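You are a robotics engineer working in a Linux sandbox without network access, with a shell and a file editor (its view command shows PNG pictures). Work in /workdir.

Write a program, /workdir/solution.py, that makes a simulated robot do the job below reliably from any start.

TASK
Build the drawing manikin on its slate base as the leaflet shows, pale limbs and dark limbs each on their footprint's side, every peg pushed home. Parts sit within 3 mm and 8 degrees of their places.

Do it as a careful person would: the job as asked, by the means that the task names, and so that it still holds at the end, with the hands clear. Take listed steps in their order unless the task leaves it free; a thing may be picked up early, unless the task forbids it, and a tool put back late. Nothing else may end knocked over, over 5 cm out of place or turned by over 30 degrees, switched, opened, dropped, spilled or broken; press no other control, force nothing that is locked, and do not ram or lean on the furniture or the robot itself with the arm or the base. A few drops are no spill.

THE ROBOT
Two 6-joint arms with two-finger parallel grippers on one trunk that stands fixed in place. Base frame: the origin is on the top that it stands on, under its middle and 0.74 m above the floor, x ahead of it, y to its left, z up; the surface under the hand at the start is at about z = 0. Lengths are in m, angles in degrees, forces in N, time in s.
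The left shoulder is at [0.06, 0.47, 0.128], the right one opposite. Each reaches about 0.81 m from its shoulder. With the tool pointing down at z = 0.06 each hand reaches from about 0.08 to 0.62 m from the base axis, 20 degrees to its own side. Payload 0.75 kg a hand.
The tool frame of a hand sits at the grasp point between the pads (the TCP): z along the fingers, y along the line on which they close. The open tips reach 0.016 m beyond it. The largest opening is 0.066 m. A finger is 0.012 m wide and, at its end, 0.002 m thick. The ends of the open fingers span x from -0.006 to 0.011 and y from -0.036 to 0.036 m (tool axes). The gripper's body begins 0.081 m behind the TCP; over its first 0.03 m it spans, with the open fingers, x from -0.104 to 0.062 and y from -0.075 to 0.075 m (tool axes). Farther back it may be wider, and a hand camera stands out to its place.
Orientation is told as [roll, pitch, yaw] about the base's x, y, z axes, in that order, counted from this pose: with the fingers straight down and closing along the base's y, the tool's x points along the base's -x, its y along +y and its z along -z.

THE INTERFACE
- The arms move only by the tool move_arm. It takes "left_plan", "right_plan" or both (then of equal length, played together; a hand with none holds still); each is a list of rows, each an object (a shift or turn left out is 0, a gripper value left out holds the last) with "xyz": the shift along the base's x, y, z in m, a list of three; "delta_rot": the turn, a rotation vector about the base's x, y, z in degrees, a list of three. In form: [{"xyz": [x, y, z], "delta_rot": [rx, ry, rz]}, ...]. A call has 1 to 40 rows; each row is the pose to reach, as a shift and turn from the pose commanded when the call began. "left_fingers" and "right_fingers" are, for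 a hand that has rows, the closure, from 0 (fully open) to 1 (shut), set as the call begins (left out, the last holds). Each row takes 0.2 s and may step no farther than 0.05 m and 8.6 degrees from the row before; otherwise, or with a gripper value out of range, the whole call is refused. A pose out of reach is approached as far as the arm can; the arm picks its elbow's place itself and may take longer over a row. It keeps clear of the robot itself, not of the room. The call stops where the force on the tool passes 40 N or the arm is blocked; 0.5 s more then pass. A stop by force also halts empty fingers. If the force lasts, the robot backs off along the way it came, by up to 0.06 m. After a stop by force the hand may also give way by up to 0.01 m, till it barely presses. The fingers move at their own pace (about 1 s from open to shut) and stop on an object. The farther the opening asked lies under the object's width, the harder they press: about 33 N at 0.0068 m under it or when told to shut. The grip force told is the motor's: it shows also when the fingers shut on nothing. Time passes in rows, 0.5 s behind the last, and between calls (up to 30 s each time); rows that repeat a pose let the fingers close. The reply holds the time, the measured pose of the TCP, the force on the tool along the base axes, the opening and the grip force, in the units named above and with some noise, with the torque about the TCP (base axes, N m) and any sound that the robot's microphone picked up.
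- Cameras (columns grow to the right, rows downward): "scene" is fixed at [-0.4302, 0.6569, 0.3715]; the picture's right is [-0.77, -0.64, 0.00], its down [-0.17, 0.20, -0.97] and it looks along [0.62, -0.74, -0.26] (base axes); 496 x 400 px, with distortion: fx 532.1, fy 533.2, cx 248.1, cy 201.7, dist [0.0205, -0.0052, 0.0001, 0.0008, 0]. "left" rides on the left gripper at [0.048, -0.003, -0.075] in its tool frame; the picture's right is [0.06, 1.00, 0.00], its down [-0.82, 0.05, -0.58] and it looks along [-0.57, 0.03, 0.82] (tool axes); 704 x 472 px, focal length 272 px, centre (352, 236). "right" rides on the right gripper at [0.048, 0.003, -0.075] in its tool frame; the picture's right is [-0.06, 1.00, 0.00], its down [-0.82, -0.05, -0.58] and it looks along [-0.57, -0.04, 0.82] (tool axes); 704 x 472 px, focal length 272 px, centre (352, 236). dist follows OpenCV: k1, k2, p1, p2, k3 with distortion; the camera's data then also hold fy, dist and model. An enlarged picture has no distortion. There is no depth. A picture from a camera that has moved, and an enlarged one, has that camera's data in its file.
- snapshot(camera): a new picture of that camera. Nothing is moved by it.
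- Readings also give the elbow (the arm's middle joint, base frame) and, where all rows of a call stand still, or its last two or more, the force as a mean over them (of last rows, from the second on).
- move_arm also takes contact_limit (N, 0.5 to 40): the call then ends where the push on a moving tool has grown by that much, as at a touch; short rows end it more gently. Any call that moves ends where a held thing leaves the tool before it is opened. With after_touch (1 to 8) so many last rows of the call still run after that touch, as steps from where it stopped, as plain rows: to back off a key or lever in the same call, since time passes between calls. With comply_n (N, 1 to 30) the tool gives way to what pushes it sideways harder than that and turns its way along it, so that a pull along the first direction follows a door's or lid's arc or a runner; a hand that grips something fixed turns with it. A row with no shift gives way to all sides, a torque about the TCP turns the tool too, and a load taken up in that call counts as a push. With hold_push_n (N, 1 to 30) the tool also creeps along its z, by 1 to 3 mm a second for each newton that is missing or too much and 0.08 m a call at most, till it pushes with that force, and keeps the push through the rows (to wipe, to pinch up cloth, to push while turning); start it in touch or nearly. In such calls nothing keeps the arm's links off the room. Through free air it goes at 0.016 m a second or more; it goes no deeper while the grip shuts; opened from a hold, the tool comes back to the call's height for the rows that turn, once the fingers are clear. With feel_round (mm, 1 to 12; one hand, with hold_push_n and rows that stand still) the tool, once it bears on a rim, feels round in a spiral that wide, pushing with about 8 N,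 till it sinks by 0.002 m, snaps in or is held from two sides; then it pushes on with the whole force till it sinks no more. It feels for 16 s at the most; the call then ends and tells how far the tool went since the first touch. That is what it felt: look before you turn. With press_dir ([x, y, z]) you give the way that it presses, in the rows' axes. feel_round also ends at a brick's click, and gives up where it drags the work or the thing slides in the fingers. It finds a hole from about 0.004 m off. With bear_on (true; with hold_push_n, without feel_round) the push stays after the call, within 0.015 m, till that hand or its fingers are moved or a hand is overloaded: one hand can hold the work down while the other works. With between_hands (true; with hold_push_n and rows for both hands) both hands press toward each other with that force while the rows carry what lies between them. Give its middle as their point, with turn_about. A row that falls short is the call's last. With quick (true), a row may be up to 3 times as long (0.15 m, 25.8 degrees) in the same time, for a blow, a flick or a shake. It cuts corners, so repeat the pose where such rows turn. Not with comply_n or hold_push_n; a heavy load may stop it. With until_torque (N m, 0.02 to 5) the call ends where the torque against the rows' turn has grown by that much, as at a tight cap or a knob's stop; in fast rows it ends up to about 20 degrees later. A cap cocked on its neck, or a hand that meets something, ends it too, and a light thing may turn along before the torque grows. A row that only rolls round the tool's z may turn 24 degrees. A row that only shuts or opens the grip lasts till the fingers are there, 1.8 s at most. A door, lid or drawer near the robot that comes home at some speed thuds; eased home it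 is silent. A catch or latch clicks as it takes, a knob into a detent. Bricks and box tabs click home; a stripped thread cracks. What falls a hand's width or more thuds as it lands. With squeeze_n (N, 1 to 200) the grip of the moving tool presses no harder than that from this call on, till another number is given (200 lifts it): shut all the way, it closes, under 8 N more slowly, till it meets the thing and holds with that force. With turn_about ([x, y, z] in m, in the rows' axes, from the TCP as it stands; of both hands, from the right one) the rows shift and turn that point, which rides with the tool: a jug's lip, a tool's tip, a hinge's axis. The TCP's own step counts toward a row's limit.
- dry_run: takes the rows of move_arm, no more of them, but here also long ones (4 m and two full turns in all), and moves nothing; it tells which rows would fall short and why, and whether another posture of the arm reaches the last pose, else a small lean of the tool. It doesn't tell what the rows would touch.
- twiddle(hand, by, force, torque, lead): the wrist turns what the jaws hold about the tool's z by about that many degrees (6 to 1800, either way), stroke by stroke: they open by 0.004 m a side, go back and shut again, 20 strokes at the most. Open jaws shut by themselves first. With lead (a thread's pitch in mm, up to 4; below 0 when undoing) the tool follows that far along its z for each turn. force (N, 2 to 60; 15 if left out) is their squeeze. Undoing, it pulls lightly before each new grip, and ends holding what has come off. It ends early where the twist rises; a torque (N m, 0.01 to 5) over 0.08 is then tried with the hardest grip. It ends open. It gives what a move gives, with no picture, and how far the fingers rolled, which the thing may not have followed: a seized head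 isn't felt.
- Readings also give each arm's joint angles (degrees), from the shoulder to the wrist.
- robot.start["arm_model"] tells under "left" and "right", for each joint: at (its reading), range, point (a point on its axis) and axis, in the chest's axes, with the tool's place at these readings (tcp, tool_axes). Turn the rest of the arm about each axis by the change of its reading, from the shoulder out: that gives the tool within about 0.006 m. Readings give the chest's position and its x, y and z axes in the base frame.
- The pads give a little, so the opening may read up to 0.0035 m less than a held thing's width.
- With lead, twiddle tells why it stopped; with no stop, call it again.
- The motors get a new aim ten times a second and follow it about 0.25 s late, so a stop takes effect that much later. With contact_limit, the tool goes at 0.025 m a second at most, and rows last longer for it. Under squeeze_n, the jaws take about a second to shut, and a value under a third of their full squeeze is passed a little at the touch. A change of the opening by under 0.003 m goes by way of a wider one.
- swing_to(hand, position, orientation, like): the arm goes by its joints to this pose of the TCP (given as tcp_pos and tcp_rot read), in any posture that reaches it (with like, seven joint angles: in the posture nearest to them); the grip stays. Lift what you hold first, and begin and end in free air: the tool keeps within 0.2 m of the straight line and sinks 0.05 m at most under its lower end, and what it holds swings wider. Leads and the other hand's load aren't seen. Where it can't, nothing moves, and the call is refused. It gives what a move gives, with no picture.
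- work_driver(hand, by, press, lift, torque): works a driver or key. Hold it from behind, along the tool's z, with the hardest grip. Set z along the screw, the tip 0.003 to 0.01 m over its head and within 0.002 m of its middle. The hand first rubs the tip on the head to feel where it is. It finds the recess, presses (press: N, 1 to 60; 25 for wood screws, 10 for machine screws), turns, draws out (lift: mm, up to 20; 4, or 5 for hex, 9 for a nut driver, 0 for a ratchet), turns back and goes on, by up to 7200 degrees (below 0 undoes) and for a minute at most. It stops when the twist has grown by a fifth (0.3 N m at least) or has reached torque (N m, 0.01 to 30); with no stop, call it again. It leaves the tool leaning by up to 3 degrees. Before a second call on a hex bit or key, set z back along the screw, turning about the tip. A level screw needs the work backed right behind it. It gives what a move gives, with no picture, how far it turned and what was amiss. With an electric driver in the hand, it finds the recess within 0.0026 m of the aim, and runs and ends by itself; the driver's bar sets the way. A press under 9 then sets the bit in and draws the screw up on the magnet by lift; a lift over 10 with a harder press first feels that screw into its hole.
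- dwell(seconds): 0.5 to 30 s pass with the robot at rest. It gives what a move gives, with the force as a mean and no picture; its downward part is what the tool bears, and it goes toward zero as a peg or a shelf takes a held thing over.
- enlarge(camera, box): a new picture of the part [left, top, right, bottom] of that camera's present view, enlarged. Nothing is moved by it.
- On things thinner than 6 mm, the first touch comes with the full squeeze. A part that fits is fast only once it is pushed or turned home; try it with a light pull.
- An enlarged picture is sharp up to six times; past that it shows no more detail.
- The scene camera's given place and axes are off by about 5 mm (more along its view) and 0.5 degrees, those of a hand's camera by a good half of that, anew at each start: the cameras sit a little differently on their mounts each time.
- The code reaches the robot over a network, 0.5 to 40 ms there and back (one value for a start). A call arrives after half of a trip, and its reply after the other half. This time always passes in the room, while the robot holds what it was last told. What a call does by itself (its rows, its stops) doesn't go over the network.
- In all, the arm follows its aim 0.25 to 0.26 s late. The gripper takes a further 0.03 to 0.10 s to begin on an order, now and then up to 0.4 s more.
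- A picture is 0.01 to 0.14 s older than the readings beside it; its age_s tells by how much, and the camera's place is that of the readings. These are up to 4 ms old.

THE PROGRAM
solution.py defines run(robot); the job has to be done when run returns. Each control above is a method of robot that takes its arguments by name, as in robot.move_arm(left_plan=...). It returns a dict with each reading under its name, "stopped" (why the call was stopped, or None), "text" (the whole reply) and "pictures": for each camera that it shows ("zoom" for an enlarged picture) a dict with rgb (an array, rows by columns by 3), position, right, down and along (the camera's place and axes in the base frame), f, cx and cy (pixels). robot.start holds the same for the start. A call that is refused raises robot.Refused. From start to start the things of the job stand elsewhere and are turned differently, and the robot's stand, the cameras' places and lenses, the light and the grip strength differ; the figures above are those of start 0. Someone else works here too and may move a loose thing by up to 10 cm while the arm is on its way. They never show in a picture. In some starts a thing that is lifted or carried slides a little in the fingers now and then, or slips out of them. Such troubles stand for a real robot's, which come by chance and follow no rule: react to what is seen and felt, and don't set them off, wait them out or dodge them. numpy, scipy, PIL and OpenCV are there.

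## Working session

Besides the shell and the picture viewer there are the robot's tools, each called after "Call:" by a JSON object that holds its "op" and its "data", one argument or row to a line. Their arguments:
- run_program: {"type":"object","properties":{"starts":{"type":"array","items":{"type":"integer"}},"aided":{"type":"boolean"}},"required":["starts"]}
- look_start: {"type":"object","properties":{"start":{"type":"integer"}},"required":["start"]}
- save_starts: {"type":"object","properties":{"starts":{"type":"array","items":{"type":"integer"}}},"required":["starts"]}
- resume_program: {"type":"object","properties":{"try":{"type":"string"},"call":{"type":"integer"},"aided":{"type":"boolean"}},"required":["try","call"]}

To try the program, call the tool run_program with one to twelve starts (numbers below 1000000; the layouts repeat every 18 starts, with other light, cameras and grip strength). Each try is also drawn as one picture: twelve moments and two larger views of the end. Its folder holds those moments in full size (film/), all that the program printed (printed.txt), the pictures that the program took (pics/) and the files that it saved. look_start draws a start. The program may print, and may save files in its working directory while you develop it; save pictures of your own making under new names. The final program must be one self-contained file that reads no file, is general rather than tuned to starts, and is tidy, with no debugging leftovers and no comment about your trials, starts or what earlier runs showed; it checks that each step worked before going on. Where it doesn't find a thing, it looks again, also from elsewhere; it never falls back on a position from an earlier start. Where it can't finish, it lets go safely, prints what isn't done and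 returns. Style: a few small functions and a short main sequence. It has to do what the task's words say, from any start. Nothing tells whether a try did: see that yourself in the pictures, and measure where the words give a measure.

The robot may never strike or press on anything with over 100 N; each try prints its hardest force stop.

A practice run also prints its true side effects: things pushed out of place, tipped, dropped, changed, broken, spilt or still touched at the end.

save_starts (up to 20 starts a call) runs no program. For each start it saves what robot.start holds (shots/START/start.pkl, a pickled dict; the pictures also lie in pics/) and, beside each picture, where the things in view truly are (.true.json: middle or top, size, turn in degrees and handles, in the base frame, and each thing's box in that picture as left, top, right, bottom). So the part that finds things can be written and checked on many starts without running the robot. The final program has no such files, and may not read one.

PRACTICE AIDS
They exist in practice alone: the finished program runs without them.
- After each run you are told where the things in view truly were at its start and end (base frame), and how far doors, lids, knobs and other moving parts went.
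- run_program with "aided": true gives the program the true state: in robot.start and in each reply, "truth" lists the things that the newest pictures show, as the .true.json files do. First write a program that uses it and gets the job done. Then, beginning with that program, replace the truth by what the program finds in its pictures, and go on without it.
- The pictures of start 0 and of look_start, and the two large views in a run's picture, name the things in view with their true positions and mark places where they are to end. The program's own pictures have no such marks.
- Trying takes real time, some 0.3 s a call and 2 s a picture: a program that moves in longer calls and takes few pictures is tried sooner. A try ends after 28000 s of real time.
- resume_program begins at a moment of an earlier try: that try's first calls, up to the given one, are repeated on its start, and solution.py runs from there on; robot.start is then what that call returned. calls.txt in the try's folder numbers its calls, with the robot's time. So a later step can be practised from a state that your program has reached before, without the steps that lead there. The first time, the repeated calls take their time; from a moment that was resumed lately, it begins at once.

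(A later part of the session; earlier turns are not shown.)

```bash
cd /workdir && cat src/40_arm.py src/50_calibration.py src/60_planning.py
```

```text
# ---------------------------------------------------------------- an arm and its camera

OPEN = 66 * MM
STIFFNESS = np.array([170.0, 170.0, 150.0, 80.0, 80.0, 40.0])  # of the joints, N m per radian
SLACK = np.array([0.1, 0.06, 0.06, 0.15, 0.15, 0.2]) * DEG  # smaller moves are not urged fully
WIDE_BOX = [132, 0, 572, 295]  # the part of a hand's picture that the fingers leave mostly free


def read_pose(reply, side):
    rotation = Rotation.from_euler("xyz", reply[side + "_tcp_rot"], degrees=True).as_matrix()
    return pose(rotation, reply[side + "_tcp_pos"]) @ turn(y=np.pi)


def camera_pose(picture):
    axes = np.stack([picture["right"], picture["down"], picture["along"]], 1)
    return pose(Rotation.from_matrix(axes).as_matrix(), picture["position"])


def straight(start, end, step=25 * MM, angle=6 * DEG):
    """Poses along a straight line, without its start."""
    six = change(start, end)
    count = int(max(np.linalg.norm(six[:3]) / step, np.linalg.norm(six[3:]) / angle)) + 1
    return [changed(start, six * (i + 1) / count) for i in range(count)]


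def trailing(q, way):
    """By how much joints at these angles stay behind their aim, by the way that they move."""
    out = wrist_radius(q)
    sag = np.array([0, 0.19 - 2.76 * out, -0.5, 0, -0.05, 0])
    friction = np.array([0.17, 1.79 * out, 0.41, 0.22, 0.22, 0.2])
    return (sag + way * friction) * DEG


def zoom_box(lens, points, margin):
    """A box of the picture's own shape that holds these points of the camera's frame."""
    pixels = np.clip(lens.pixels(np.maximum(points, [-9, -9, 10 * MM])), 0, lens.size)
    share = np.clip(((np.ptp(pixels, axis=0) + 2 * margin) / lens.size).max(), 1 / 6, 0.95)
    half = share * lens.size / 2
    middle = np.clip((pixels.min(0) + pixels.max(0)) / 2, half, lens.size - half)
    return [int(round(edge)) for edge in (*(middle - half), *(middle + half))]


class Arm:
    """Moves in true poses: it allows for the offsets of its joints and for how they trail."""

    def __init__(self, robot, side):
        self.robot, self.side = robot, side
        self.offset = self.urge = np.zeros(6)
        self.snapped = False
        self.adrift = False  # stops and poses near the robot's body change the commanded pose
        self.white = None
        self.note(robot.start)
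        self.command = self.goal = self.pose
        self.lens = View(robot.start["pictures"][side])
        self.told_mount = inverse(self.pose) @ camera_pose(robot.start["pictures"][side])
        self.mount = self.told_mount

    def note(self, reply):
        self.joints = joints_for(self.side, read_pose(reply, self.side))
        self.width = reply[self.side + "_width"]
        self.snapped |= "snap" in str(reply.get("heard"))
        self.holds = reply[self.side + "_grip_force"] > 8 and self.width > 2.5 * MM
        self.reply = reply #dbg

    @property
    def pose(self):
        return forward(self.side, self.joints + self.offset)

    def aims(self, goals, lead=0):
        """The poses to command so that the hand passes through the goals."""
        behind, commands = self.joints, []
        for goal in goals:
            q = joints_for(self.side, goal) - self.offset
            behind = np.clip(behind, q - SLACK, q + SLACK)
            commands.append(forward(self.side, q + trailing(q, (q - behind) / SLACK) + lead))
        return commands

    def swing(self, goal):
        """Goes through free air; afterwards the commanded pose is known for certain."""
        command, = self.aims([goal])
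        angles = Rotation.from_matrix((command @ turn(y=np.pi))[:3, :3]).as_euler("xyz", True)
        posture = np.insert(np.degrees(joints_for(self.side, command)), 2, 0)
        self.note(self.robot.swing_to(hand=self.side, position=command[:3, 3].tolist(),
                                      orientation=angles.tolist(), like=posture.tolist()))
        self.command, self.goal, self.adrift = command, goal, False

    def plan(self, commands):
        rows, turned = [], np.zeros(3)
        for command in commands:
            step, short_way = np.split(change(self.command, command), 2)
            long_way = short_way * (1 - 2 * np.pi / max(np.linalg.norm(short_way), 1e-9))
            turned = min(short_way, long_way, key=lambda way: np.linalg.norm(way - turned))
            rows.append({"xyz": step.tolist(), "delta_rot": np.degrees(turned).tolist()})
        return {self.side + "_plan": rows}

    def reaches(self, goals):
        """Whether the arm can pass through these poses without meeting the robot itself."""
        postures = [joints_for(self.side, goal) - self.offset for goal in goals]
        way_there = np.linspace(self.joints, postures[0], 12)[1:-1]
        reply = self.robot.dry_run(**self.plan([forward(self.side, q + trailing(q, 0))
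                                                for q in (*way_there, *postures)]))
        short = re.findall(r"row (\d+)", str(reply.get(f"{self.side} hand would fall short")))
        return all(int(row) <= len(way_there) for row in short)

    def send(self, commands, opening=None):
        fingers = {} if opening is None else {
            self.side + "_fingers": float(np.clip(1 - opening / OPEN, 0, 1))}
        commands = [row for start, end in zip([self.command] + commands, commands)
                    for row in straight(start, end, 48 * MM, 8.3 * DEG)]
        for first in range(0, len(commands), 40):
            batch = commands[first:first + 40]
            reply = self.robot.move_arm(**self.plan(batch), **fingers)
            self.note(reply)
            self.command = batch[-1]
            if reply["stopped"] or "out of reach" in reply["text"]:
                self.command, self.goal, self.adrift = read_pose(reply, self.side), self.pose, True
                raise Trouble(reply["stopped"] or f"the {self.side} hand falls short")

    def play(self, goals, opening=None, lead=0):
        """Passes through these poses, one a row; the lead is added to the joints' aims."""
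        self.send(self.aims(goals, lead), opening)
        self.goal = goals[-1]

    def go(self, *goals, step=20 * MM, opening=None):
        legs = zip((self.goal,) + goals, goals)
        path = [p for start, end in legs for p in straight(start, end, step)]
        self.play(path + path[-1:], opening)
        self.urge = np.zeros(6)

    def grip(self, opening):
        self.send([self.command] * 6, opening)

    def relax(self):
        """Stops pressing on whatever the hand touches."""
        self.play([self.pose] * 2)

    def settle(self, tolerance=1.1 * MM):
        """Urges the joints on till the hand is at its goal."""
        for _ in range(6):
            if distance(self.goal, self.pose) < tolerance:
                return
            behind = joints_for(self.side, self.goal) - self.offset - self.joints
            self.urge = np.clip(self.urge + behind / 2, -0.7 * DEG, 0.7 * DEG)
            self.play([self.goal], lead=self.urge)
        if distance(self.goal, self.pose) > 3.5 * MM:
            raise Trouble(f"the {self.side} hand does not get to its place")

    def look(self, points=None, margin=20, box=WIDE_BOX):
        """A picture from the hand, enlarged round these points of the room if there are any."""
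        if points is not None:
            box = zoom_box(self.lens, apply(inverse(self.pose @ self.mount), points), margin)
        picture = self.robot.enlarge(camera=self.side, box=box)["pictures"]["zoom"]
        fingers = (finger_pieces(self.width), inverse(self.mount))
        return View(picture, self.pose @ self.mount, [fingers], self.white)


# ---------------------------------------------------------------- calibration

WORK_SPOT = np.array([0.17, 0.0, 0.02])  # where the hands look first: between the arms, ahead
# Views of the base: turn away from the arm's plane and tilt in degrees, and distance.
CALIBRATION_VIEWS = [(0, -5, 0.24), (55, 15, 0.27), (0, 35, 0.28), (-55, 15, 0.27), (0, 28, 0.38)]


def bearing(side, point):
    return np.arctan2(*(point - shoulder(side))[1::-1])


def vantage(side, point, swerve=0.0, tilt=0.0, away=0.3):
    """A pose of the tool in which its camera has a point in plain view."""
    ahead = away * np.array([-np.sin(12 * DEG), 0, np.cos(12 * DEG)]) + [0.048, 0, -0.075]
    return tool_pose(point, bearing(side, point) + swerve, tilt) @ shift(*-ahead)


def rest_pose(side):
    return tool_pose((0.2, 0.33 * SIDES[side], 0.25), -45 * DEG * SIDES[side], 0)


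def calibrate_mount(arm):
    """Finds how the camera sits on the hand, from the outlines of the fingers."""
    views = []
    for opening in (20 * MM, OPEN):
        arm.grip(opening)
        views.append(arm.look(box=[18, 0, 686, 448]))

    def scene(six):
        return [(view, [(view.riders[0][0], inverse(arm.told_mount @ nudge(six)))])
                for view in views]

    six = fit(scene, np.multiply((3, 3, 3, 0.4, 0.4, 0.4), MM_DEG), reach=24)
    dbg('mount',six*U6,support(scene(six), [0]))
    if support(scene(six), [0]) < 0.5:
        raise Trouble(f"the {arm.side} camera does not show the fingers")
    arm.mount, arm.white = arm.told_mount @ nudge(six), white_of(views[-1])


def sight_base(arm, point, away=0.33, swerve=0.0, tilt=0.0):
    """Looks for the base round a point: the joints' readings and its pose in the tool's frame."""
    arm.goal = arm.pose
    arm.go(vantage(arm.side, point, swerve, tilt, away), step=30 * MM)
    base = see_base(arm.look())
    return None if base is None else (arm, arm.joints, inverse(arm.pose) @ base)


def solve_offsets(arms, sightings):
    """Sets the joints' offsets with which all sightings show one level base; gives that base."""
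    def seen(arm, joints, base):
        return forward(arm.side, joints + arm.offset) @ base

    def misses(values):
        for arm, offset in zip(arms, values[3:].reshape(-1, 6)):
            arm.offset = offset
        base = shift(*values[:2]) @ turn(z=values[2])
        errors = [change(base, seen(*sighting)) / MM_DEG for sighting in sightings]
        return np.append(np.divide(errors, (1.5, 1.5, 1.5, 0.5, 0.5, 0.3)), values[3:] / (2.5 * DEG))

    last = seen(*sightings[-1])
    start = np.r_[last[:2, 3], yaw_of(last), np.ravel([arm.offset for arm in arms])]
    values = least_squares(misses, start, loss="soft_l1").x
    dbg('offsets',values[:2]*1000,values[2:]/DEG,np.abs(misses(values)[:-12]).max())
    if np.abs(misses(values)).max() > 5:
        raise Trouble("the views of the base do not agree")
    return shift(*values[:2]) @ turn(z=values[2])


def calibrate(arms):
    """Measures the errors of both cameras and arms on the bare base; gives the base's pose."""
    sightings = []
    for arm in arms:
        arm.offset = np.zeros(6)
        arm.swing(rest_pose(arm.side))
    for arm in arms:
        calibrate_mount(arm)
        places = [WORK_SPOT + (x, y * SIDES[arm.side], 0)
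                  for x, y in ((0, 0.05), (0, -0.04), (0, 0.14), (0.08, 0.05), (-0.07, 0.05))]
        sighting = next(filter(None, (sight_base(arm, place) for place in places)), None)
        if sighting is None:
            raise Trouble("the base is not in sight")
        sightings.append(sighting)
        base = solve_offsets(arms, sightings)
        for swerve, tilt, away in CALIBRATION_VIEWS:
            sighting = sight_base(arm, base[:3, 3], away, swerve * DEG, tilt * DEG)
            if sighting is not None:
                sightings.append(sighting)
                base = solve_offsets(arms, sightings)
        arm.go(rest_pose(arm.side), step=30 * MM)
        if sum(sighting[0] is arm for sighting in sightings) < 5:
            raise Trouble("the base showed in too few views")
    return base


# ---------------------------------------------------------------- keeping clear

def box(x, y, z):
    return MM * np.array([(a, b, c) for a in x for b in y for c in z], float)


def post(x, y, radius, height, lean=0.0):
    levels = np.arange(0, height + 1, 20)
    return loft(levels, radius, x=x + lean * levels, y=y, section=ROUND[::2])


GRIPPER_BODY = [box((-108, 64), (-76, 76), (-125, -81)), box((28, 70), (-24, 24), (-95, -64)),
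                box((-45, 45), (-45, 45), (-240, -125))]
# The robot's own pole and shoulders, and the slope beyond which the leaflet may stand.
FIXTURES = np.vstack([post(0, 0, 52, 80), post(0, 0, 28, 500, -0.2),
                      post(60, 470, 98, 40), post(60, 470, 65, 160),
                      post(60, -470, 98, 40), post(60, -470, 65, 160),
                      [(0.325 + 0.55 * z, y, z) for z in np.arange(0, 0.25, 0.03)
                       for y in np.arange(-0.33, 0.3, 0.03)]])
OVER_PARTS = 0.118  # things are carried above this height


def scatter(pieces):
    """Points on and in the pieces of a shape, to stand for it as an obstacle."""
    random, points = np.random.default_rng(0), []
    for cloud, _ in pieces:
        count = int(np.ptp(cloud, axis=0).sum() / (2 * MM))
        ends = cloud[random.integers(len(cloud), size=(2, count))]
        points += [ends[0], ends[0] + random.random((count, 1)) * (ends[1] - ends[0])]
    return np.vstack(points)


class Solid:
    """Convex pieces that ride on the tool, each wrapped in a few planes."""

    NORMALS = np.array([n / np.linalg.norm(n) for n in box(*[(-1, 0, 1)] * 3) if n.any()])

    def __init__(self, clouds):
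        self.corners = np.vstack(clouds)
        self.pieces = []
        for cloud in clouds:
            normals = self.NORMALS
            if len(cloud) < 8:
                normals = np.vstack([normals, ConvexHull(cloud).equations[:, :3]])
            self.pieces.append((normals.T, (cloud @ normals.T).max(0)))

    def clearance(self, tool, points, far=30 * MM):
        local = apply(inverse(tool), points)
        local = local[((local > self.corners.min(0) - far) & (local < self.corners.max(0) + far)).all(1)]
        return min((local @ normals - bounds).max(1).min(initial=far)
                   for normals, bounds in self.pieces)

    def lowest(self, tool):
        return (self.corners @ tool[2, :3]).min() + tool[2, 3]


def hand_solid(opening, load=()):
    return Solid(GRIPPER_BODY + [cloud for cloud, _ in finger_pieces(opening)] + list(load))


def strain(q):
    """How awkward a posture is; infinite if it is beyond the arm."""
    room = np.minimum(q - JOINT_RANGE[0], JOINT_RANGE[1] - q) / DEG
    if room.min() < 0 or wrist_radius(q) < 0.06:
        return np.inf
    tight = np.append(1 - room / 20, 2 - wrist_radius(q) / 0.06)
    return 3 * (np.maximum(tight, 0) ** 2).sum() + (q[3] / (40 * DEG)) ** 2 + (q[5] / (120 * DEG)) ** 2


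def joint_path(side, postures):
    """Poses of the tool, a row apart, as the joints pass evenly through some postures."""
    for a, b in zip(postures, postures[1:]):
        rates = np.array([jacobian(side, q) @ (b - a) for q in (a, (a + b) / 2, b)])
        count = int((np.linalg.norm(rates.reshape(3, 2, 3), axis=2) / (30 * MM, 7 * DEG)).max()) + 1
        yield from (forward(side, q) for q in np.linspace(a, b, count + 1)[1:])


def forearm_clear(side, q, obstacles):
    """Whether the forearm keeps away from what stands taller than the robot's shoulders."""
    local = apply(inverse(elbow(side, q)), obstacles[obstacles[:, 2] > 0.165])
    local[:, 0] -= np.clip(local[:, 0], 0, FOREARM)
    return np.linalg.norm(local, axis=1).min() > 55 * MM


def route(side, start, goal, solid, obstacles):
    """A path through free air, as direct as can be found."""
    at_ends = min(solid.clearance(end, obstacles) for end in (start, goal)) - 2 * MM
    floor = min(OVER_PARTS, solid.lowest(start), solid.lowest(goal)) - 4 * MM
    a, b = joints_for(side, start), joints_for(side, goal)
    random = np.random.default_rng(0)
    for margin, spread in product((22 * MM, 10 * MM), np.linspace(0, 0.8, 600)):
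        vias = np.linspace(a, b, 4)[1:3] + spread * random.normal(size=(2, 6)) * (1, 1, 1, 0, 0.5, 0)
        if all(strain(q) < np.inf for q in vias) and all(
                solid.lowest(tool) > floor and solid.clearance(tool, obstacles) > min(margin, at_ends)
                and forearm_clear(side, joints_for(side, tool), obstacles)
                for tool in joint_path(side, [a, *vias, b])):
            dbg('route',spread,min(margin, at_ends)*1000,floor*1000)
            return list(joint_path(side, [a, *vias, b]))
    raise Trouble(f"the {side} arm finds no free way")


def pass_cost(side, tools, solid, obstacles, roomy=18 * MM):
    """How awkward and how tight it is to pass through some poses."""
    postures = [joints_for(side, tool) for tool in tools]
    cost = max(strain(q) for q in postures)
    if cost == np.inf or not all(forearm_clear(side, q, obstacles) for q in postures):
        return np.inf
    path = [tools[0]] + [p for a, b in zip(tools, tools[1:]) for p in straight(a, b)]
    clearance = min(solid.clearance(tool, obstacles, roomy) for tool in path)
    return np.inf if clearance < roomy - 15 * MM else cost + 6 * (1 - clearance / roomy) ** 2


def cheapest_first(options):
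    """From pairs of a cost and an option, the options that can be had at all."""
    return [option for cost, option in sorted(options, key=lambda pair: pair[0]) if cost < np.inf]


# ---------------------------------------------------------------- choosing a grip

ACROSS_Y = [turn(z=angle) for angle in (0, np.pi)]
ACROSS_X = [turn(z=angle) for angle in (np.pi / 2, -np.pi / 2)]
ROUND_Z = [turn(z=angle * DEG) for angle in range(0, 360, 10)]
ROUND_X = [turn(x=angle * DEG) @ way for angle in range(0, 360, 5) for way in ACROSS_Y]
# Where each kind can be held: the point (x, z), its width there and how far the finger tips pass
# the point, all in mm, and the ways in which they can close. Parts are fitted by their first hold.
HOLDS = {"foot": [(0, 20.5, 17, 4.5, ROUND_Z)],
         "shin": [(0, 43, 22, 10, ROUND_Z)],
         "thigh": [(0, 45, 27.5, 10, ROUND_Z)],
         "pelvis": [(0, 14, 35.5, 7, ACROSS_Y), (0, 41, 31, 6, ROUND_Z)],
         "chest": [(0, 36, 38, 8, ACROSS_Y), (0, 49, 56.5, 6, ACROSS_X), (0, 68, 6, 4, ROUND_Z)],
         "neck": [(0, 10, 18, 4, ROUND_Z), (0, 25, 6, 3, ROUND_Z)],
         "head": [(0, 28, 32, 8, ROUND_Z)],
         "upper arm": [(0, 9.5, 24, 4.5, ACROSS_Y), (25, 9, 18, 3, ROUND_X)],
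         "forearm": [(0, 16, 17.5, 8, ROUND_Z), (0, 28, 16, 4, ROUND_Z)],
         "hand": [(0, 16, 13, 5, ACROSS_Y), (0, 30, 20.5, 3, ACROSS_X)]}
LEAST_BITE = 2.5
FINGER_TIP = MM * np.array([3.5, 0, 16.3])


class Grip:
    """A way to hold a part: which arm, and how the part then sits in its tool's frame."""

    def __init__(self, arm, part, hold, way, tilt, bite, seating=np.eye(4)):
        x, z, width = MM * np.array(hold[:3])
        self.arm, self.part, self.seating = arm, part, seating
        self.pinch = shift(*FINGER_TIP) @ shift(z=-bite * MM)
        self.held = self.pinch @ inverse(shift(x, 0, z) @ way @ turn(y=np.pi - tilt))
        self.width, self.opening = width, min(OPEN, width + (9 if bite < 4 else 16) * MM)

    def load(self):
        return [apply(self.held, cloud) for cloud in self.part.coarse]

    def closed_on(self, frame):
        """Notes how a part that was in this pose sits between the shut fingers."""
        point = apply(inverse(self.held), self.pinch[:3, 3])
        held = inverse(self.arm.pose) @ frame
        self.held = shift(y=-apply(held, point)[1]) @ held

    def taking(self, lies=None):
        """The tool's poses at the loose part, just off its pin, and over all other parts."""
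        lies = self.part.pose if lies is None else lies
        at = lies @ inverse(self.held)
        lean = np.clip(np.pi - lean_of(at) - 15 * DEG, 0, 40 * DEG)
        outward = -at[:2, 2] / max(np.linalg.norm(at[:2, 2]), 1e-6)
        rise = max(OVER_PARTS - 16 * MM - apply(lies, self.part.cloud)[:, 2].min(), 0.02)
        off = shift(z=16 * MM) @ at
        return at, off, shift(*outward * np.tan(lean) * rise, rise) @ off

    def repeats(self, lies):
        """How often the part has been tried already with the hand standing much like this."""
        at = lies @ inverse(self.held)
        return sum((np.abs(change(tried, at)) < 12 * MM_DEG).all() for tried in self.part.taken_at)

    def placing(self, seat):
        """The tool's poses with the part home, just over its peg, and standing off."""
        at = seat @ self.seating @ inverse(self.held)
        over = shift(z=self.part.peg_length + 10 * MM) @ at
        return at, over, shift(z=15 * MM) @ over @ shift(0, 25 * MM * SIDES[self.arm.side], -25 * MM)


def fitting_grips(arm, part, seat, obstacles):
    """For each way and tilt in which a part can be held at its seat: the cost, both, and its turn."""
    hold = HOLDS[part.kind][0]
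    beside_seat = obstacles[np.linalg.norm(obstacles - seat[:3, 3], axis=1) > 35 * MM]
    liked = (10 if part.kind == "foot" else 28) * DEG
    hand = hand_solid(Grip(arm, part, hold, np.eye(4), 0, hold[3]).opening)
    for way, tilt in product(hold[4][:1 if part.round else None], np.arange(0, 75, 5) * DEG):
        grips = [Grip(arm, part, hold, way, tilt, hold[3], twist) for twist in part.alike()]
        costs = [pass_cost(arm.side, grip.placing(seat), hand, beside_seat) for grip in grips]
        if min(costs) < np.inf:
            cost = 2 * min(costs) + ((tilt - liked) / (15 * DEG)) ** 2
            yield cost, way, tilt, grips[np.argmin(costs)].seating


def grips_for(arm, part, lies, seat, obstacles):
    """The grips with which an arm can both take a standing part and fit it, the easiest first."""
    hold, options = HOLDS[part.kind][0], []
    for cost, way, tilt, seating in fitting_grips(arm, part, seat, obstacles):
        for bite in (hold[3], LEAST_BITE):
            grips = [Grip(arm, part, hold, twist @ way, tilt, bite, seating @ twist.T)
                     for twist in part.alike()]
            hand, laden = (hand_solid(grips[0].opening, load) for load in ((), grips[0].load()))
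            for grip in grips if hand.lowest(grips[0].taking(lies)[0]) > lies[2, 3] + MM else ():
                about_face = not part.round and grip.seating[0, 0] < 0
                options.append((cost + pass_cost(arm.side, grip.taking(lies), laden, obstacles)
                                + 5 * about_face + 8 * (bite < hold[3]) + 5 * grip.repeats(lies), grip))
    dbg('costs',np.sort([c for c,g in options])[:4])
    return cheapest_first(options)


def resting(grip, frame):
    """The held part, turned from this pose as far upright as the hand allows, at height zero."""
    hand = hand_solid(grip.opening)
    upward = Rotation.align_vectors([0, 0, 1], frame[:3, 2])[0].as_rotvec()
    for share in np.linspace(1, 0, 25):
        turned = turn(*share * upward) @ pose(frame[:3, :3])
        sole = apply(turned, grip.part.cloud)[:, 2].min()
        lowest = hand.lowest(turned @ inverse(grip.held)) - MM
        if lowest > sole - (0 if share == 1 else 5 * MM):
            break
    return shift(z=-min(sole, lowest)) @ turned


def righting_grips(arm, part, obstacles):
    """The grips for a part that lies any way; those that stand it up best come first."""
    ground, options = apply(part.pose, part.cloud)[:, 2].min(), []
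    own = apply(part.pose, np.vstack([part.cloud, scatter(part.pieces)]))
    for hold, bite in ((hold, bite) for hold in HOLDS[part.kind] for bite in {hold[3], 4.5, LEAST_BITE}):
        sample = Grip(arm, part, hold, np.eye(4), 0, bite)
        hands = [hand_solid(sample.opening), hand_solid(sample.width + 3 * MM)]
        for way, tilt in product(hold[4], np.arange(-30, 180, 4) * DEG):
            slant = abs((part.pose @ way)[2, 1])
            if slant > (0.6 if hold[4] is ROUND_X else 0.2):
                continue
            grip = Grip(arm, part, hold, way, tilt, bite)
            at = part.pose @ inverse(grip.held)
            if hands[0].lowest(at) > ground and all(hand.clearance(at, own) > 0 for hand in hands):
                cost = pass_cost(arm.side, grip.taking(), hands[0], obstacles)
                if cost < np.inf:
                    rest = resting(grip, part.pose)
                    cost += lean_of(rest) / (2 * DEG) + 8 * (rest @ inverse(grip.held))[2, 2]
                    cost += 10 * slant**2 + 10 / bite + 40 / hold[2] + 5 * grip.repeats(part.pose)
                    options.append((cost, grip))
    return cheapest_first(options)
```

```bash
cd /workdir && cat src/70_bench.py
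```

```text
# ---------------------------------------------------------------- the figure so far

class Figure:
    """The base and the parts that are mounted on it, each with its play on its peg."""

    def __init__(self, parts, base, play=()):
        self.parts, self.base, self.play = parts, base, dict(play)

    def mounted(self):
        return [part for part in self.parts if part.mounted]

    def seat(self, part):
        """The pose in which a part sits squarely on its carrier."""
        if part.carrier is None:
            return self.base @ part.place
        return self.pose(part.carrier) @ inverse(part.carrier.place) @ part.place

    def pose(self, part):
        return self.seat(part) @ nudge(self.play[part]) if part in self.play else self.seat(part)

    def things(self):
        return [(BASE_PIECES, self.base)] + [(part.pieces, self.pose(part)) for part in self.mounted()]

    def sights(self, views):
        things = self.things()
        return [(view, view.bodies(things)) for view in views]

    def shows(self, views, part):
        """How well the views bear out a mounted part, or the base if the part is None."""
        return support(self.sights(views), [([None] + self.mounted()).index(part)])

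    def fitted(self, views, part, doubt=4.0, tipping=0.4):
        """The figure as the views show it, sought within some mm of doubt round a part's place."""
        spreads = {other: np.array(PLAY.get(other.kind, (0.2,) * 6)) for other in self.mounted()
                   if other.kind in PLAY or other is part}
        for other, spread in spreads.items():
            spread[2] = 2.5 if other is part else spread[2]
            spread[4] = tipping if other.kind == "pelvis" else spread[4]
        spread = np.ravel(np.array([(doubt,) * 3 + (0.3, 0.3, 0.5), *spreads.values()]) * MM_DEG)

        def varied(values):
            first, *others = np.pad(values, (0, len(spread) - len(values))).reshape(-1, 6)
            base = self.base @ part.place @ nudge(first) @ inverse(part.place)
            return Figure(self.parts, base, zip(spreads, others))

        def scene(values):
            return varied(values).sights(views)

        rough = fit(scene, spread[:12], reach=60, blurs=(4,))
        return varied(fit(scene, spread, np.pad(rough, (0, len(spread) - len(rough)))))

    def refound(self, view):
        """The figure with its base where a wide view shows it, also if it was pushed aside."""
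        pieces = [(apply(inverse(self.base) @ frame, cloud), tone)
                  for pieces, frame in self.things()[:5] for cloud, tone in pieces]
        steps = product(np.linspace(-0.1, 0.1, 7), np.linspace(-0.1, 0.1, 7), (0, -0.3, 0.3))
        for x, y, yaw in sorted(steps, key=lambda step: np.linalg.norm(step * np.array([1, 1, 0.2]))):
            guess = shift(x, y) @ levelled(self.base, 0) @ turn(z=yaw)
            base = fit_thing([view], pieces, guess, (12, 12, 2, 0.3, 0.3, 6), 40)[0]
            if Figure(self.parts, base).shows([view], None) > 0.55:
                return Figure(self.parts, base)
        raise Trouble("the base is not in sight")


# ---------------------------------------------------------------- what is where

# Points of an arm's own side to look at (x, y), each with the tool's tilt in degrees.
NEAR_VIEWS = [(0.08, 0.3, -20), (0.15, 0.15, -5), (0.16, 0.25, -5), (0.19, 0.32, -18)]
FAR_VIEWS = [(0.03, 0.14, -5), (0.12, 0.03, 20), (0.28, 0.04, 15), (0.3, 0.18, 0), (0.4, 0.32, 0),
             (0.28, 0.42, -10), (0.45, 0.52, 0), (0.22, 0.6, -10)]
PINNED_KINDS = ("shin", "thigh", "neck", "head", "forearm", "hand")  # the mats have pins for them


class Bench:
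    """The arms and what they have seen of the figure and the loose parts."""

    def __init__(self, robot):
        self.arms = [Arm(robot, side) for side in SIDES]
        self.parts = kit()
        self.figure = None
        self.grip = None  # of the hand that is at work

    def arms_for(self, frame):
        """Both arms, first the one on whose side of the base a frame lies."""
        return sorted(self.arms, key=lambda arm: (self.figure.base - frame)[1, 3] * SIDES[arm.side])

    def undone(self):
        return [part for part in self.parts if not part.home]

    def things(self, but=None):
        loose = [(part.pieces, part.pose) for part in self.parts if part.pose is not None]
        return [thing for thing in self.figure.things() + loose
                if but is None or thing[0] is not but.pieces]

    def obstacles(self, but=None):
        pins = [apply(part.first_pose, loft([0, 8], 3, section=SQUARE)) for part in self.parts
                if part.kind in PINNED_KINDS and part.first_pose is not None
                and (part.pose is None or part.apart(part.pose, part.first_pose) > 12 * MM)]
        return np.vstack([FIXTURES, *pins] + [apply(frame, scatter(pieces))
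                                              for pieces, frame in self.things(but)])

    def move(self, arm, goal, load=(), opening=None):
        path = route(arm.side, arm.goal, goal, hand_solid(OPEN, load), self.obstacles())
        arm.play(path + [goal], opening)
        if arm.adrift:
            arm.swing(goal)

    def park(self, arm):
        if np.abs(change(arm.goal, rest_pose(arm.side))).max() > 0.01:
            self.move(arm, rest_pose(arm.side))

    def travel(self, arm, goal, load=(), opening=None):
        """Takes a hand through free air to a pose, once the other hand is out of the way."""
        self.park(next(other for other in self.arms if other is not arm))
        self.move(arm, goal, load, opening)

    def face(self, arm, point, away, swerves, tilt):
        """Takes a hand to where it sees a point, about from one of the wanted sides (degrees)."""
        hand, obstacles, options = hand_solid(OPEN), self.obstacles(), []
        for swerve, aside, lean in product(swerves, range(-45, 46, 15), range(-20, 41, 10)):
            tool = vantage(arm.side, point, (swerve + aside) * DEG, (tilt + lean) * DEG, away)
            if hand.lowest(tool) > OVER_PARTS:
                cost = pass_cost(arm.side, [tool], hand, obstacles, 45 * MM)
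                options.append((cost + (aside / 10) ** 2 + (lean / 10) ** 2, tool))
        for tool in cheapest_first(options)[:1]:
            self.travel(arm, tool, opening=OPEN)
            return True
        return False

    def survey(self, arm, places):
        """Looks over an arm's own side of the table, notes the parts that stand there, gives the views."""
        views = [arm.look() for x, y, tilt in places
                 if self.face(arm, np.array([x, y * SIDES[arm.side], 0.02]), 0.3, [0], tilt)]
        for part in self.parts:
            if places is NEAR_VIEWS and part.pose is not None and self.arms_for(part.pose)[0] is arm:
                part.pose = None
        for part in sorted(self.parts, key=lambda part: -part.volume):
            if part.pose is None and not part.mounted:
                blobs = [blob for view in views for blob in blobs_in(view, self.things())
                         if self.arms_for(shift(*view.on_level(blob.centre, 0.03)))[0] is arm]
                frame, belief = see_part(views, blobs, part, [shift(z=MAT_TOP)],
                                         (4, 4, 3, 0.3, 0.3, 8), self.things())
                if frame is not None: dbg('seen',part.name,belief,chk(arm,part,frame))
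                if belief > 0.6:
                    part.note(frame)
        return views

    def examine(self, part, frame):
        """Looks closely, from several sides, at what may be a part, and notes how it lies."""
        arm = self.arms_for(frame)[0]
        around = apply(frame, part.middle) + box(*[(-45, 45)] * 2, (0,))
        views = [arm.look(around) for swerve, tilt in ((-70, 20), (0, -15), (70, 20))
                 if self.face(arm, around.mean(0), 0.24, [swerve], tilt)]
        frame, belief = see_fallen(views, part, self.things(but=part))
        if frame is not None: dbg('examined',part.name,belief,lean_of(frame)/DEG,chk(arm,part,frame))
        part.pose = None
        if belief > 0.6:
            part.note(frame)

    def search(self, part):
        """Looks for a part, standing or fallen, first on the mats and then all round."""
        side = self.figure.base @ part.place if part.first_pose is None else part.first_pose
        for places, arm in product((NEAR_VIEWS, FAR_VIEWS), self.arms_for(side)):
            views = self.survey(arm, places)
            frame, belief = see_fallen(views, part, self.things(but=part))
            if frame is not None: dbg('fallen',part.name,belief,lean_of(frame)/DEG,chk(arm,part,frame))
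            if belief > 0.45:
                self.examine(part, frame)
            if part.pose is not None:
                return
        raise Trouble(f"the {part.name} is nowhere to be seen")

    def free_spots(self, arm, part):
        """Points of an arm's mat, between the places where the parts first stood, the freest first."""
        obstacles, spots = self.obstacles(but=part)[:, :2], []
        stood = [other.first_pose[:2, 3] for other in self.parts
                 if other.first_pose is not None and self.arms_for(other.first_pose)[0] is arm]
        between = [(2 * a + b) / 3 for a, b in product(stood, stood)]
        for spot in sorted(between, key=lambda spot: -np.linalg.norm(obstacles - spot, axis=1).min()):
            if all(np.linalg.norm(spot - other) > 25 * MM for other in spots):
                spots.append(spot)
        return spots
```

```bash
cd /workdir && cat src/80_job.py
```

```text
# ---------------------------------------------------------------- taking and putting down

def look_at_part(bench, arm, part, doubt, earlier=()):
    """Takes a close look at a loose part and notes its pose; gives the view."""
    view, others = arm.look(apply(part.pose, part.cloud), 28), bench.things(but=part)
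    tipping = 0.2 if lean_of(part.pose) < 8 * DEG else 1.5
    spread = (doubt, doubt, 2.5, tipping, tipping, doubt)
    frame, share = fit_thing([view], part.pieces, part.pose, spread, 60, others)
    dbg('locate',change(part.pose,frame)*U6,share,agreement([view],part,frame,others),chk(arm,part,frame))
    if share * agreement([view], part, frame, others) < 0.3:
        part.pose = None
        raise Trouble(f"the {part.name} is not where it was")
    if earlier and part.apart(frame, part.pose) < 3 * MM:
        frame = fit_thing([*earlier, view], part.pieces, frame, spread, 20, others)[0]
    part.pose = frame
    return view


def within_reach(grip, lies):
    """Whether the robot's own body lets the hand get at a part in this pose."""
    if abs(grip.arm.width - grip.opening) > 2 * MM and not grip.arm.holds:
        grip.arm.grip(grip.opening)
    at, off, over = grip.taking(lies)
    return grip.arm.reaches([over, off, at, at @ shift(z=3 * MM)])


def take(bench, grip):
    """Picks a part up and lifts it clear of the others."""
    arm, part = grip.arm, grip.part
    dbg('grip',arm.side,180-lean_of(grip.held)/DEG,joints_for(arm.side,grip.taking()[0])/DEG,joints_for(arm.side,grip.placing(bench.figure.seat(part))[0])/DEG)
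    bench.travel(arm, grip.taking()[2], opening=OPEN)
    view = look_at_part(bench, arm, part, 5)
    bench.grip, arm.adrift = grip, True
    part.taken_at.append(grip.taking()[0])
    arm.grip(grip.opening)
    arm.go(grip.taking()[1], step=12 * MM)
    look_at_part(bench, arm, part, 2, [view])
    lies, part.pose = part.pose, None
    arm.go(grip.taking(lies)[0], step=5 * MM)
    arm.settle()
    dbg('grasp err',change(arm.goal,arm.pose)*U6)
    arm.grip(0)
    dbg('width',arm.width*1000,grip.width*1000)
    if not (arm.holds and -5 * MM < arm.width - grip.width < 2 * MM):
        arm.grip(grip.opening)
        raise Trouble(f"the fingers did not close on the {part.name} as they should")
    grip.closed_on(lies)
    at, off, over = grip.taking(arm.pose @ grip.held)
    arm.play(straight(at, off, 4 * MM) + straight(off, over, 15 * MM))


def rests_for(bench, grip, frame):
    """Poses on the mats in which a part, now in this pose, can be put down with a grip."""
    arm, part = grip.arm, grip.part
    rest = resting(grip, frame)
    rest = shift(*-apply(rest, part.middle)[:2]) @ rest
    laden, obstacles = hand_solid(grip.opening, grip.load()), bench.obstacles(but=part)
    rests = [shift(*spot, MAT_TOP) @ turn(z=yaw * DEG) @ rest
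             for spot, yaw in product(bench.free_spots(arm, part), range(0, 360, 15))]
    return cheapest_first((pass_cost(arm.side, grip.taking(rest), laden, obstacles, 24 * MM), rest)
                          for rest in rests)


def put_down(bench, grip, rest):
    """Sets the held part down gently, and takes the hand away."""
    arm = grip.arm
    at, off, over = grip.taking(rest)
    dbg('put',arm.side,lean_of(rest)/DEG,joints_for(arm.side,at)/DEG,rest[:3,3]*1000)
    bench.travel(arm, over, grip.load())
    arm.go(off, step=12 * MM)
    descend(grip, rest, -2 * MM, 1)
    arm.relax()
    arm.grip(grip.opening)
    arm.go(off, over, step=10 * MM)
    bench.grip, grip.part.pose, arm.adrift = None, rest, True


def fitting_grip(bench, part, lies):
    """The best grip that takes a part from this pose to its peg, or None."""
    if lean_of(lies) > 8 * DEG:
        return None
    grips = grips_for(bench.arms_for(lies)[0], part, lies, bench.figure.seat(part),
                      bench.obstacles(but=part))
    return next((grip for grip in grips if within_reach(grip, lies)), None)


def stand_up(bench, part):
    """Sets a part that has fallen, or stands awkwardly, on a free spot of a mat."""
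    for arm in bench.arms_for(part.pose):
        for grip in righting_grips(arm, part, bench.obstacles(but=part))[:12]:
            for rest in rests_for(bench, grip, part.pose)[:12] if within_reach(grip, part.pose) else ():
                if within_reach(grip, rest) and (lean_of(rest) > 8 * DEG
                                                 or fitting_grip(bench, part, rest)):
                    take(bench, grip)
                    put_down(bench, grip, rest)
                    bench.examine(part, rest)
                    return
    part.pose = None
    raise Trouble(f"no grip reaches the {part.name}")


def fetch(bench, part):
    """Finds a part and takes it up so that it can be fitted; gives the grip."""
    for _ in range(4):
        if part.pose is None:
            bench.search(part)
        grip = fitting_grip(bench, part, part.pose)
        if grip is not None:
            take(bench, grip)
            return grip
        stand_up(bench, part)
    raise Trouble(f"the {part.name} does not stay standing")


# ---------------------------------------------------------------- setting a part on its peg

def view_of_seat(bench, grip):
    """A close view of the held part and its peg."""
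    arm, part = grip.arm, grip.part
    lower = apply(arm.pose @ grip.held, part.cloud[part.cloud[:, 2] < 45 * MM])
    view = arm.look(np.vstack([lower, apply(bench.figure.seat(part), loft([-35, 0], 18))]))
    view.riders.append((part.pieces, inverse(arm.mount) @ grip.held))
    return view


def look_at_seat(bench, grip, earlier=()):
    """Notes how the figure stands and how the part sits in the hand; gives the view."""
    arm, part, view = grip.arm, grip.part, view_of_seat(bench, grip)
    figure = bench.figure.fitted([*earlier, view], part)
    dbg('figure',change(bench.figure.seat(part),figure.seat(part))*U6,figure.shows([*earlier, view], part.carrier),plays(figure))
    if figure.shows([*earlier, view], part.carrier) < 0.45:
        raise Trouble(f"the peg for the {part.name} is not where it was")
    bench.figure = figure
    view.riders.pop()
    for spread, reach in ((0.6, 0.4, 0.6, 1.2, 1.5, 1.2), 24), ((5, 1, 5, 6, 15, 8), 100):
        frame, share = fit_thing([view], part.pieces, arm.pose @ grip.held, spread, reach,
                                 figure.things(), arm.pose @ grip.pinch)
        dbg('held',change(np.eye(4),inverse(grip.pinch)@inverse(arm.pose)@frame@inverse(grip.held)@grip.pinch)*U6,share)
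        if share > 0.55:
            grip.held = inverse(arm.pose) @ frame
            view.riders.append((part.pieces, inverse(arm.mount) @ grip.held))
            return view
    raise Trouble(f"the {part.name} does not show in the hand")


def descend(grip, seat, floor, most, steer=True):
    """Lowers the part to a height over its seat, pushing with so many N at most; true if it got there."""
    arm, push, waited = grip.arm, 0.0, 0
    arm.snapped = False
    height = change(seat, arm.pose @ grip.held)[2]
    while height > floor and waited < 3 and not arm.snapped:
        moves = jacobian(arm.side, arm.joints + arm.offset, grip.held)
        drop = np.clip(abs(height - grip.part.peg_length) / 2, 1.5 * MM, 3.5 * MM)
        arm.play([shift(z=max(height - drop, floor - MM)) @ seat @ inverse(grip.held)],
                 lead=arm.urge - push * moves[2] / STIFFNESS)
        miss = change(seat, arm.pose @ grip.held)
        dbg('down',miss*U6,push,arm.reply[arm.side+'_contact_force'],trunk())
        if height - miss[2] < 0.5 * MM:
            push, waited = min(push + 0.5 + most / 10, most), waited + (push >= most)
        elif height - miss[2] > drop + MM:
            push /= 2
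        height = miss[2]
        if steer:
            arm.urge = arm.urge - 0.4 * np.linalg.solve(moves, miss * (1, 1, 0, 1, 1, 1))
    grip.part.snapped |= arm.snapped
    return height <= floor or arm.snapped


def peg_is_in(bench, grip):
    """An arm of the figure gives way under a part that has missed its peg: the trunk tips."""
    arm, part, seat = grip.arm, grip.part, bench.figure.seat(grip.part)
    if part.kind not in OUTBOARD_KINDS:
        return True
    view = view_of_seat(bench, grip)
    now = bench.figure.fitted([view], part, doubt=0.5, tipping=1.5)
    sunk, height = -change(seat, now.seat(part))[2], change(seat, arm.pose @ grip.held)[2]
    dbg('sunk',sunk*1000,height*1000,now.shows([view], part.carrier),trunk())
    return now.shows([view], part.carrier) > 0.45 and sunk < (part.peg_length - height) / 2


def set_on_peg(bench, grip):
    """Carries a part to the figure and lowers it till the peg is in its socket."""
    arm, part = grip.arm, grip.part
    bench.figure = Figure(bench.parts, levelled(bench.figure.base, 0))
    bench.travel(arm, grip.placing(bench.figure.seat(part))[2], grip.load())
    outward = np.sign(part.place[0, 3] or -SIDES[arm.side])
    # An outboard peg swings outward under a touch, so a socket had better wait for it there.
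    for aside in np.array([0, 0.9, -0.8, 0, 1.6, -1.4]) + 0.9 * (part.kind in OUTBOARD_KINDS):
        view = look_at_seat(bench, grip)
        arm.go(grip.placing(bench.figure.seat(part))[1], step=10 * MM)
        look_at_seat(bench, grip, [view])
        seat = bench.figure.seat(part) @ shift(outward * aside * MM)
        arrived = descend(grip, seat @ grip.seating, part.peg_length - 3.7 * MM,
                          2 if part.kind in PLAY else 4)
        if arrived and peg_is_in(bench, grip):
            part.mounted = True
            return
        dbg('MISSED',final(arm,part))
        lifted = shift(z=grip.placing(seat)[1][2, 3] - arm.pose[2, 3]) @ arm.pose
        arm.play(straight(arm.pose, lifted, 3 * MM))
        arm.go(grip.placing(seat)[2], step=10 * MM)
    raise Trouble(f"the {part.name} does not find its peg")


def push_home(bench, grip):
    """Pushes a part that is on its peg all the way down; an arm of the figure is drawn straight."""
    part, seat = grip.part, bench.figure.seat(grip.part)
    if part.kind not in PLAY:
        if not part.snapped:
            descend(grip, seat @ grip.seating, -4 * MM, 14, steer=False)
    else:
        place = bench.figure.base @ part.place
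        x, y, z = apply(inverse(place), seat[:3, 3])
        seat = place @ shift(x, y - np.clip(y, -2 * MM, 2 * MM), z)
        floor = 0.6 * MM if part.kind in OUTBOARD_KINDS else -0.7 * MM
        descend(grip, seat @ grip.seating, floor, 1.5, steer=part.kind != "pelvis")
    grip.arm.relax()


def let_go(bench, grip):
    """Opens the fingers and backs away into free air."""
    arm = grip.arm
    arm.grip(grip.opening)
    back = shift(z=10 * MM) @ arm.pose @ shift(z=-60 * MM)
    arm.go(back, shift(z=max(20 * MM, OVER_PARTS + 20 * MM - back[2, 3])) @ back, step=12 * MM)
    bench.grip = None


# ---------------------------------------------------------------- checking and mending

def look_at_figure(bench, part):
    """Looks aslant at the base and at a part's place, and notes how the figure stands."""
    base = levelled(bench.figure.base, 0)
    place = base @ part.place
    for arm in bench.arms_for(base @ shift(20 * part.place[0, 3])):
        along = np.degrees(yaw_of(base) - bearing(arm.side, place[:3, 3]))
        swerves = (along + 90) % 180 - 90 + np.array([-40, 40])
        if bench.face(arm, (base + place)[:3, 3] / 2, 0.26 + 0.42 * place[2, 3], swerves, 30):
            bench.figure = bench.figure.refound(arm.look())
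            top = apply(bench.figure.seat(part), np.vstack([part.cloud, loft([-35], 18)]))
            views = [arm.look(np.vstack([top, apply(bench.figure.base, BASE_PIECES[0][0])]), 8),
                     arm.look(top, 8)]
            bench.figure = bench.figure.fitted(views, part, 3, 1)
            return views
    raise Trouble("neither hand gets a view of the figure")


def sits_well(bench, part, leeway):
    """Whether a part is seen in its place; what a new grip can mend is held to closer limits."""
    views = look_at_figure(bench, part)
    off = inverse(bench.figure.base @ part.place) @ bench.figure.pose(part)
    dbg('check',change(shift(*part.middle),off@shift(*part.middle))*U6,bench.figure.shows(views,None),bench.figure.shows(views,part),final(None,part),plays(bench.figure))
    if bench.figure.shows(views, part) < 0.35:
        for other in bench.parts:
            if other.rests_on(part):
                other.mounted = other.snapped = other.home = False
        raise Trouble(f"the {part.name} has come off")
    angle = lean_of(off) if part.round else np.linalg.norm(change(np.eye(4), off)[3:])
    aside, gap = apply(off, part.middle) - part.middle, bench.figure.play[part][2]
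    mendable = max(abs(aside[1]) / (2.1 * MM), angle / (7 * DEG), gap / (1.6 * MM))
    return np.linalg.norm(aside) < 3 * MM and mendable < leeway


def reseat(bench, part):
    """Takes hold of a mounted part again, turns it to its place and pushes it home."""
    hold, options = HOLDS[part.kind][0], []
    for arm in bench.arms:
        options += [(cost, Grip(arm, part, hold, way, tilt, hold[3], seating)) for cost, way, tilt, seating
                    in fitting_grips(arm, part, bench.figure.pose(part), bench.obstacles(but=part))]
    if not options:
        raise Trouble(f"no grip reaches the mounted {part.name}")
    grip = cheapest_first(options)[0]
    arm, back = grip.arm, shift(z=-55 * MM)
    bench.travel(arm, grip.placing(bench.figure.pose(part))[0] @ back, opening=OPEN)
    view = arm.look(apply(bench.figure.pose(part), np.vstack([part.cloud, loft([-35], 18)])))
    seen = bench.figure.fitted([view], part, 3, 1)
    bench.figure.base = shift(*change(bench.figure.pose(part), seen.pose(part))[:3]) @ bench.figure.base
    at = grip.placing(bench.figure.pose(part))[0]
    bench.grip = grip
    arm.go(at @ back, at, step=8 * MM, opening=grip.opening)
    arm.settle(0.8 * MM)
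    arm.grip(0)
    grip.closed_on(bench.figure.pose(part) @ grip.seating)
    goal = grip.placing(bench.figure.base @ part.place)[0]
    arm.go(shift(z=max(arm.pose[2, 3] - goal[2, 3], 0)) @ goal)
    arm.settle(0.8 * MM)
    push_home(bench, grip)
    let_go(bench, grip)


def make_sure(bench, part):
    """Looks whether a mounted part is home, and seats it again till it is."""
    passed, part.home = part.home, False
    for tries, leeway in enumerate((0.95 if passed else 0.75, 0.8, 0.9, 1.0)):
        if tries:
            dbg('RESEAT')
            reseat(bench, part)
        pushed = passed or part.snapped or part.kind in PLAY or tries > 1
        if sits_well(bench, part, leeway) and pushed:
            part.home = True
            return
    raise Trouble(f"the {part.name} does not stay in its place")


def free_hand(bench):
    """Puts down or lets go of whatever the hand was at work with."""
    grip = bench.grip
    if grip is not None and grip.arm.holds and not grip.part.mounted:
        rests = rests_for(bench, grip, grip.arm.pose @ grip.held)
        rest = next((rest for rest in rests if within_reach(grip, rest)), None)
        if rest is None:
            raise Trouble(f"there is no room to put the {grip.part.name} down")
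        put_down(bench, grip, rest)
        bench.examine(grip.part, rest)
    elif grip is not None:
        let_go(bench, grip)


# ---------------------------------------------------------------- the job

def get_ready(bench):
    """Measures the arms and looks over the mats; after a trouble, looks how the figure stands."""
    if bench.figure is None:
        bench.figure = Figure(bench.parts, calibrate(bench.arms))
        for arm in bench.arms[::-1]:
            bench.survey(arm, NEAR_VIEWS)
        return
    if resumed(): return #dbg
    free_hand(bench)
    for part in bench.undone()[:1]:
        if part.carrier is None:
            look_at_figure(bench, part)
        else:
            make_sure(bench, part.carrier)


def build(bench):
    for part in bench.undone():
        dbg('=====',part.name,keep(bench))
        if not part.mounted:
            grip = fetch(bench, part)
            set_on_peg(bench, grip)
            push_home(bench, grip)
            let_go(bench, grip)
        make_sure(bench, part)
    for part in bench.parts[:-1]:
        if part.kind in ("head", "hand"):
            make_sure(bench, part)


def withdraw(bench):
    free_hand(bench)
    for arm in bench.arms:
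        bench.park(arm)


def persist(robot, tries, bench, *steps):
    """Takes the steps in their order, and begins anew whenever one does not work out."""
    for _ in range(tries):
        try:
            for step in steps:
                step(bench)
            return
        except (Trouble, robot.Refused) as trouble:
            print(trouble)
            dbg('TROUBLE',trouble)


def run(robot):
    bench = Bench(robot)
    persist(robot, 10, bench, get_ready, build)
    persist(robot, 3, bench, withdraw)
    if bench.undone():
        print("Not in place:", ", ".join(part.name for part in bench.undone()))
    dbg('END',ending(robot,bench))
```

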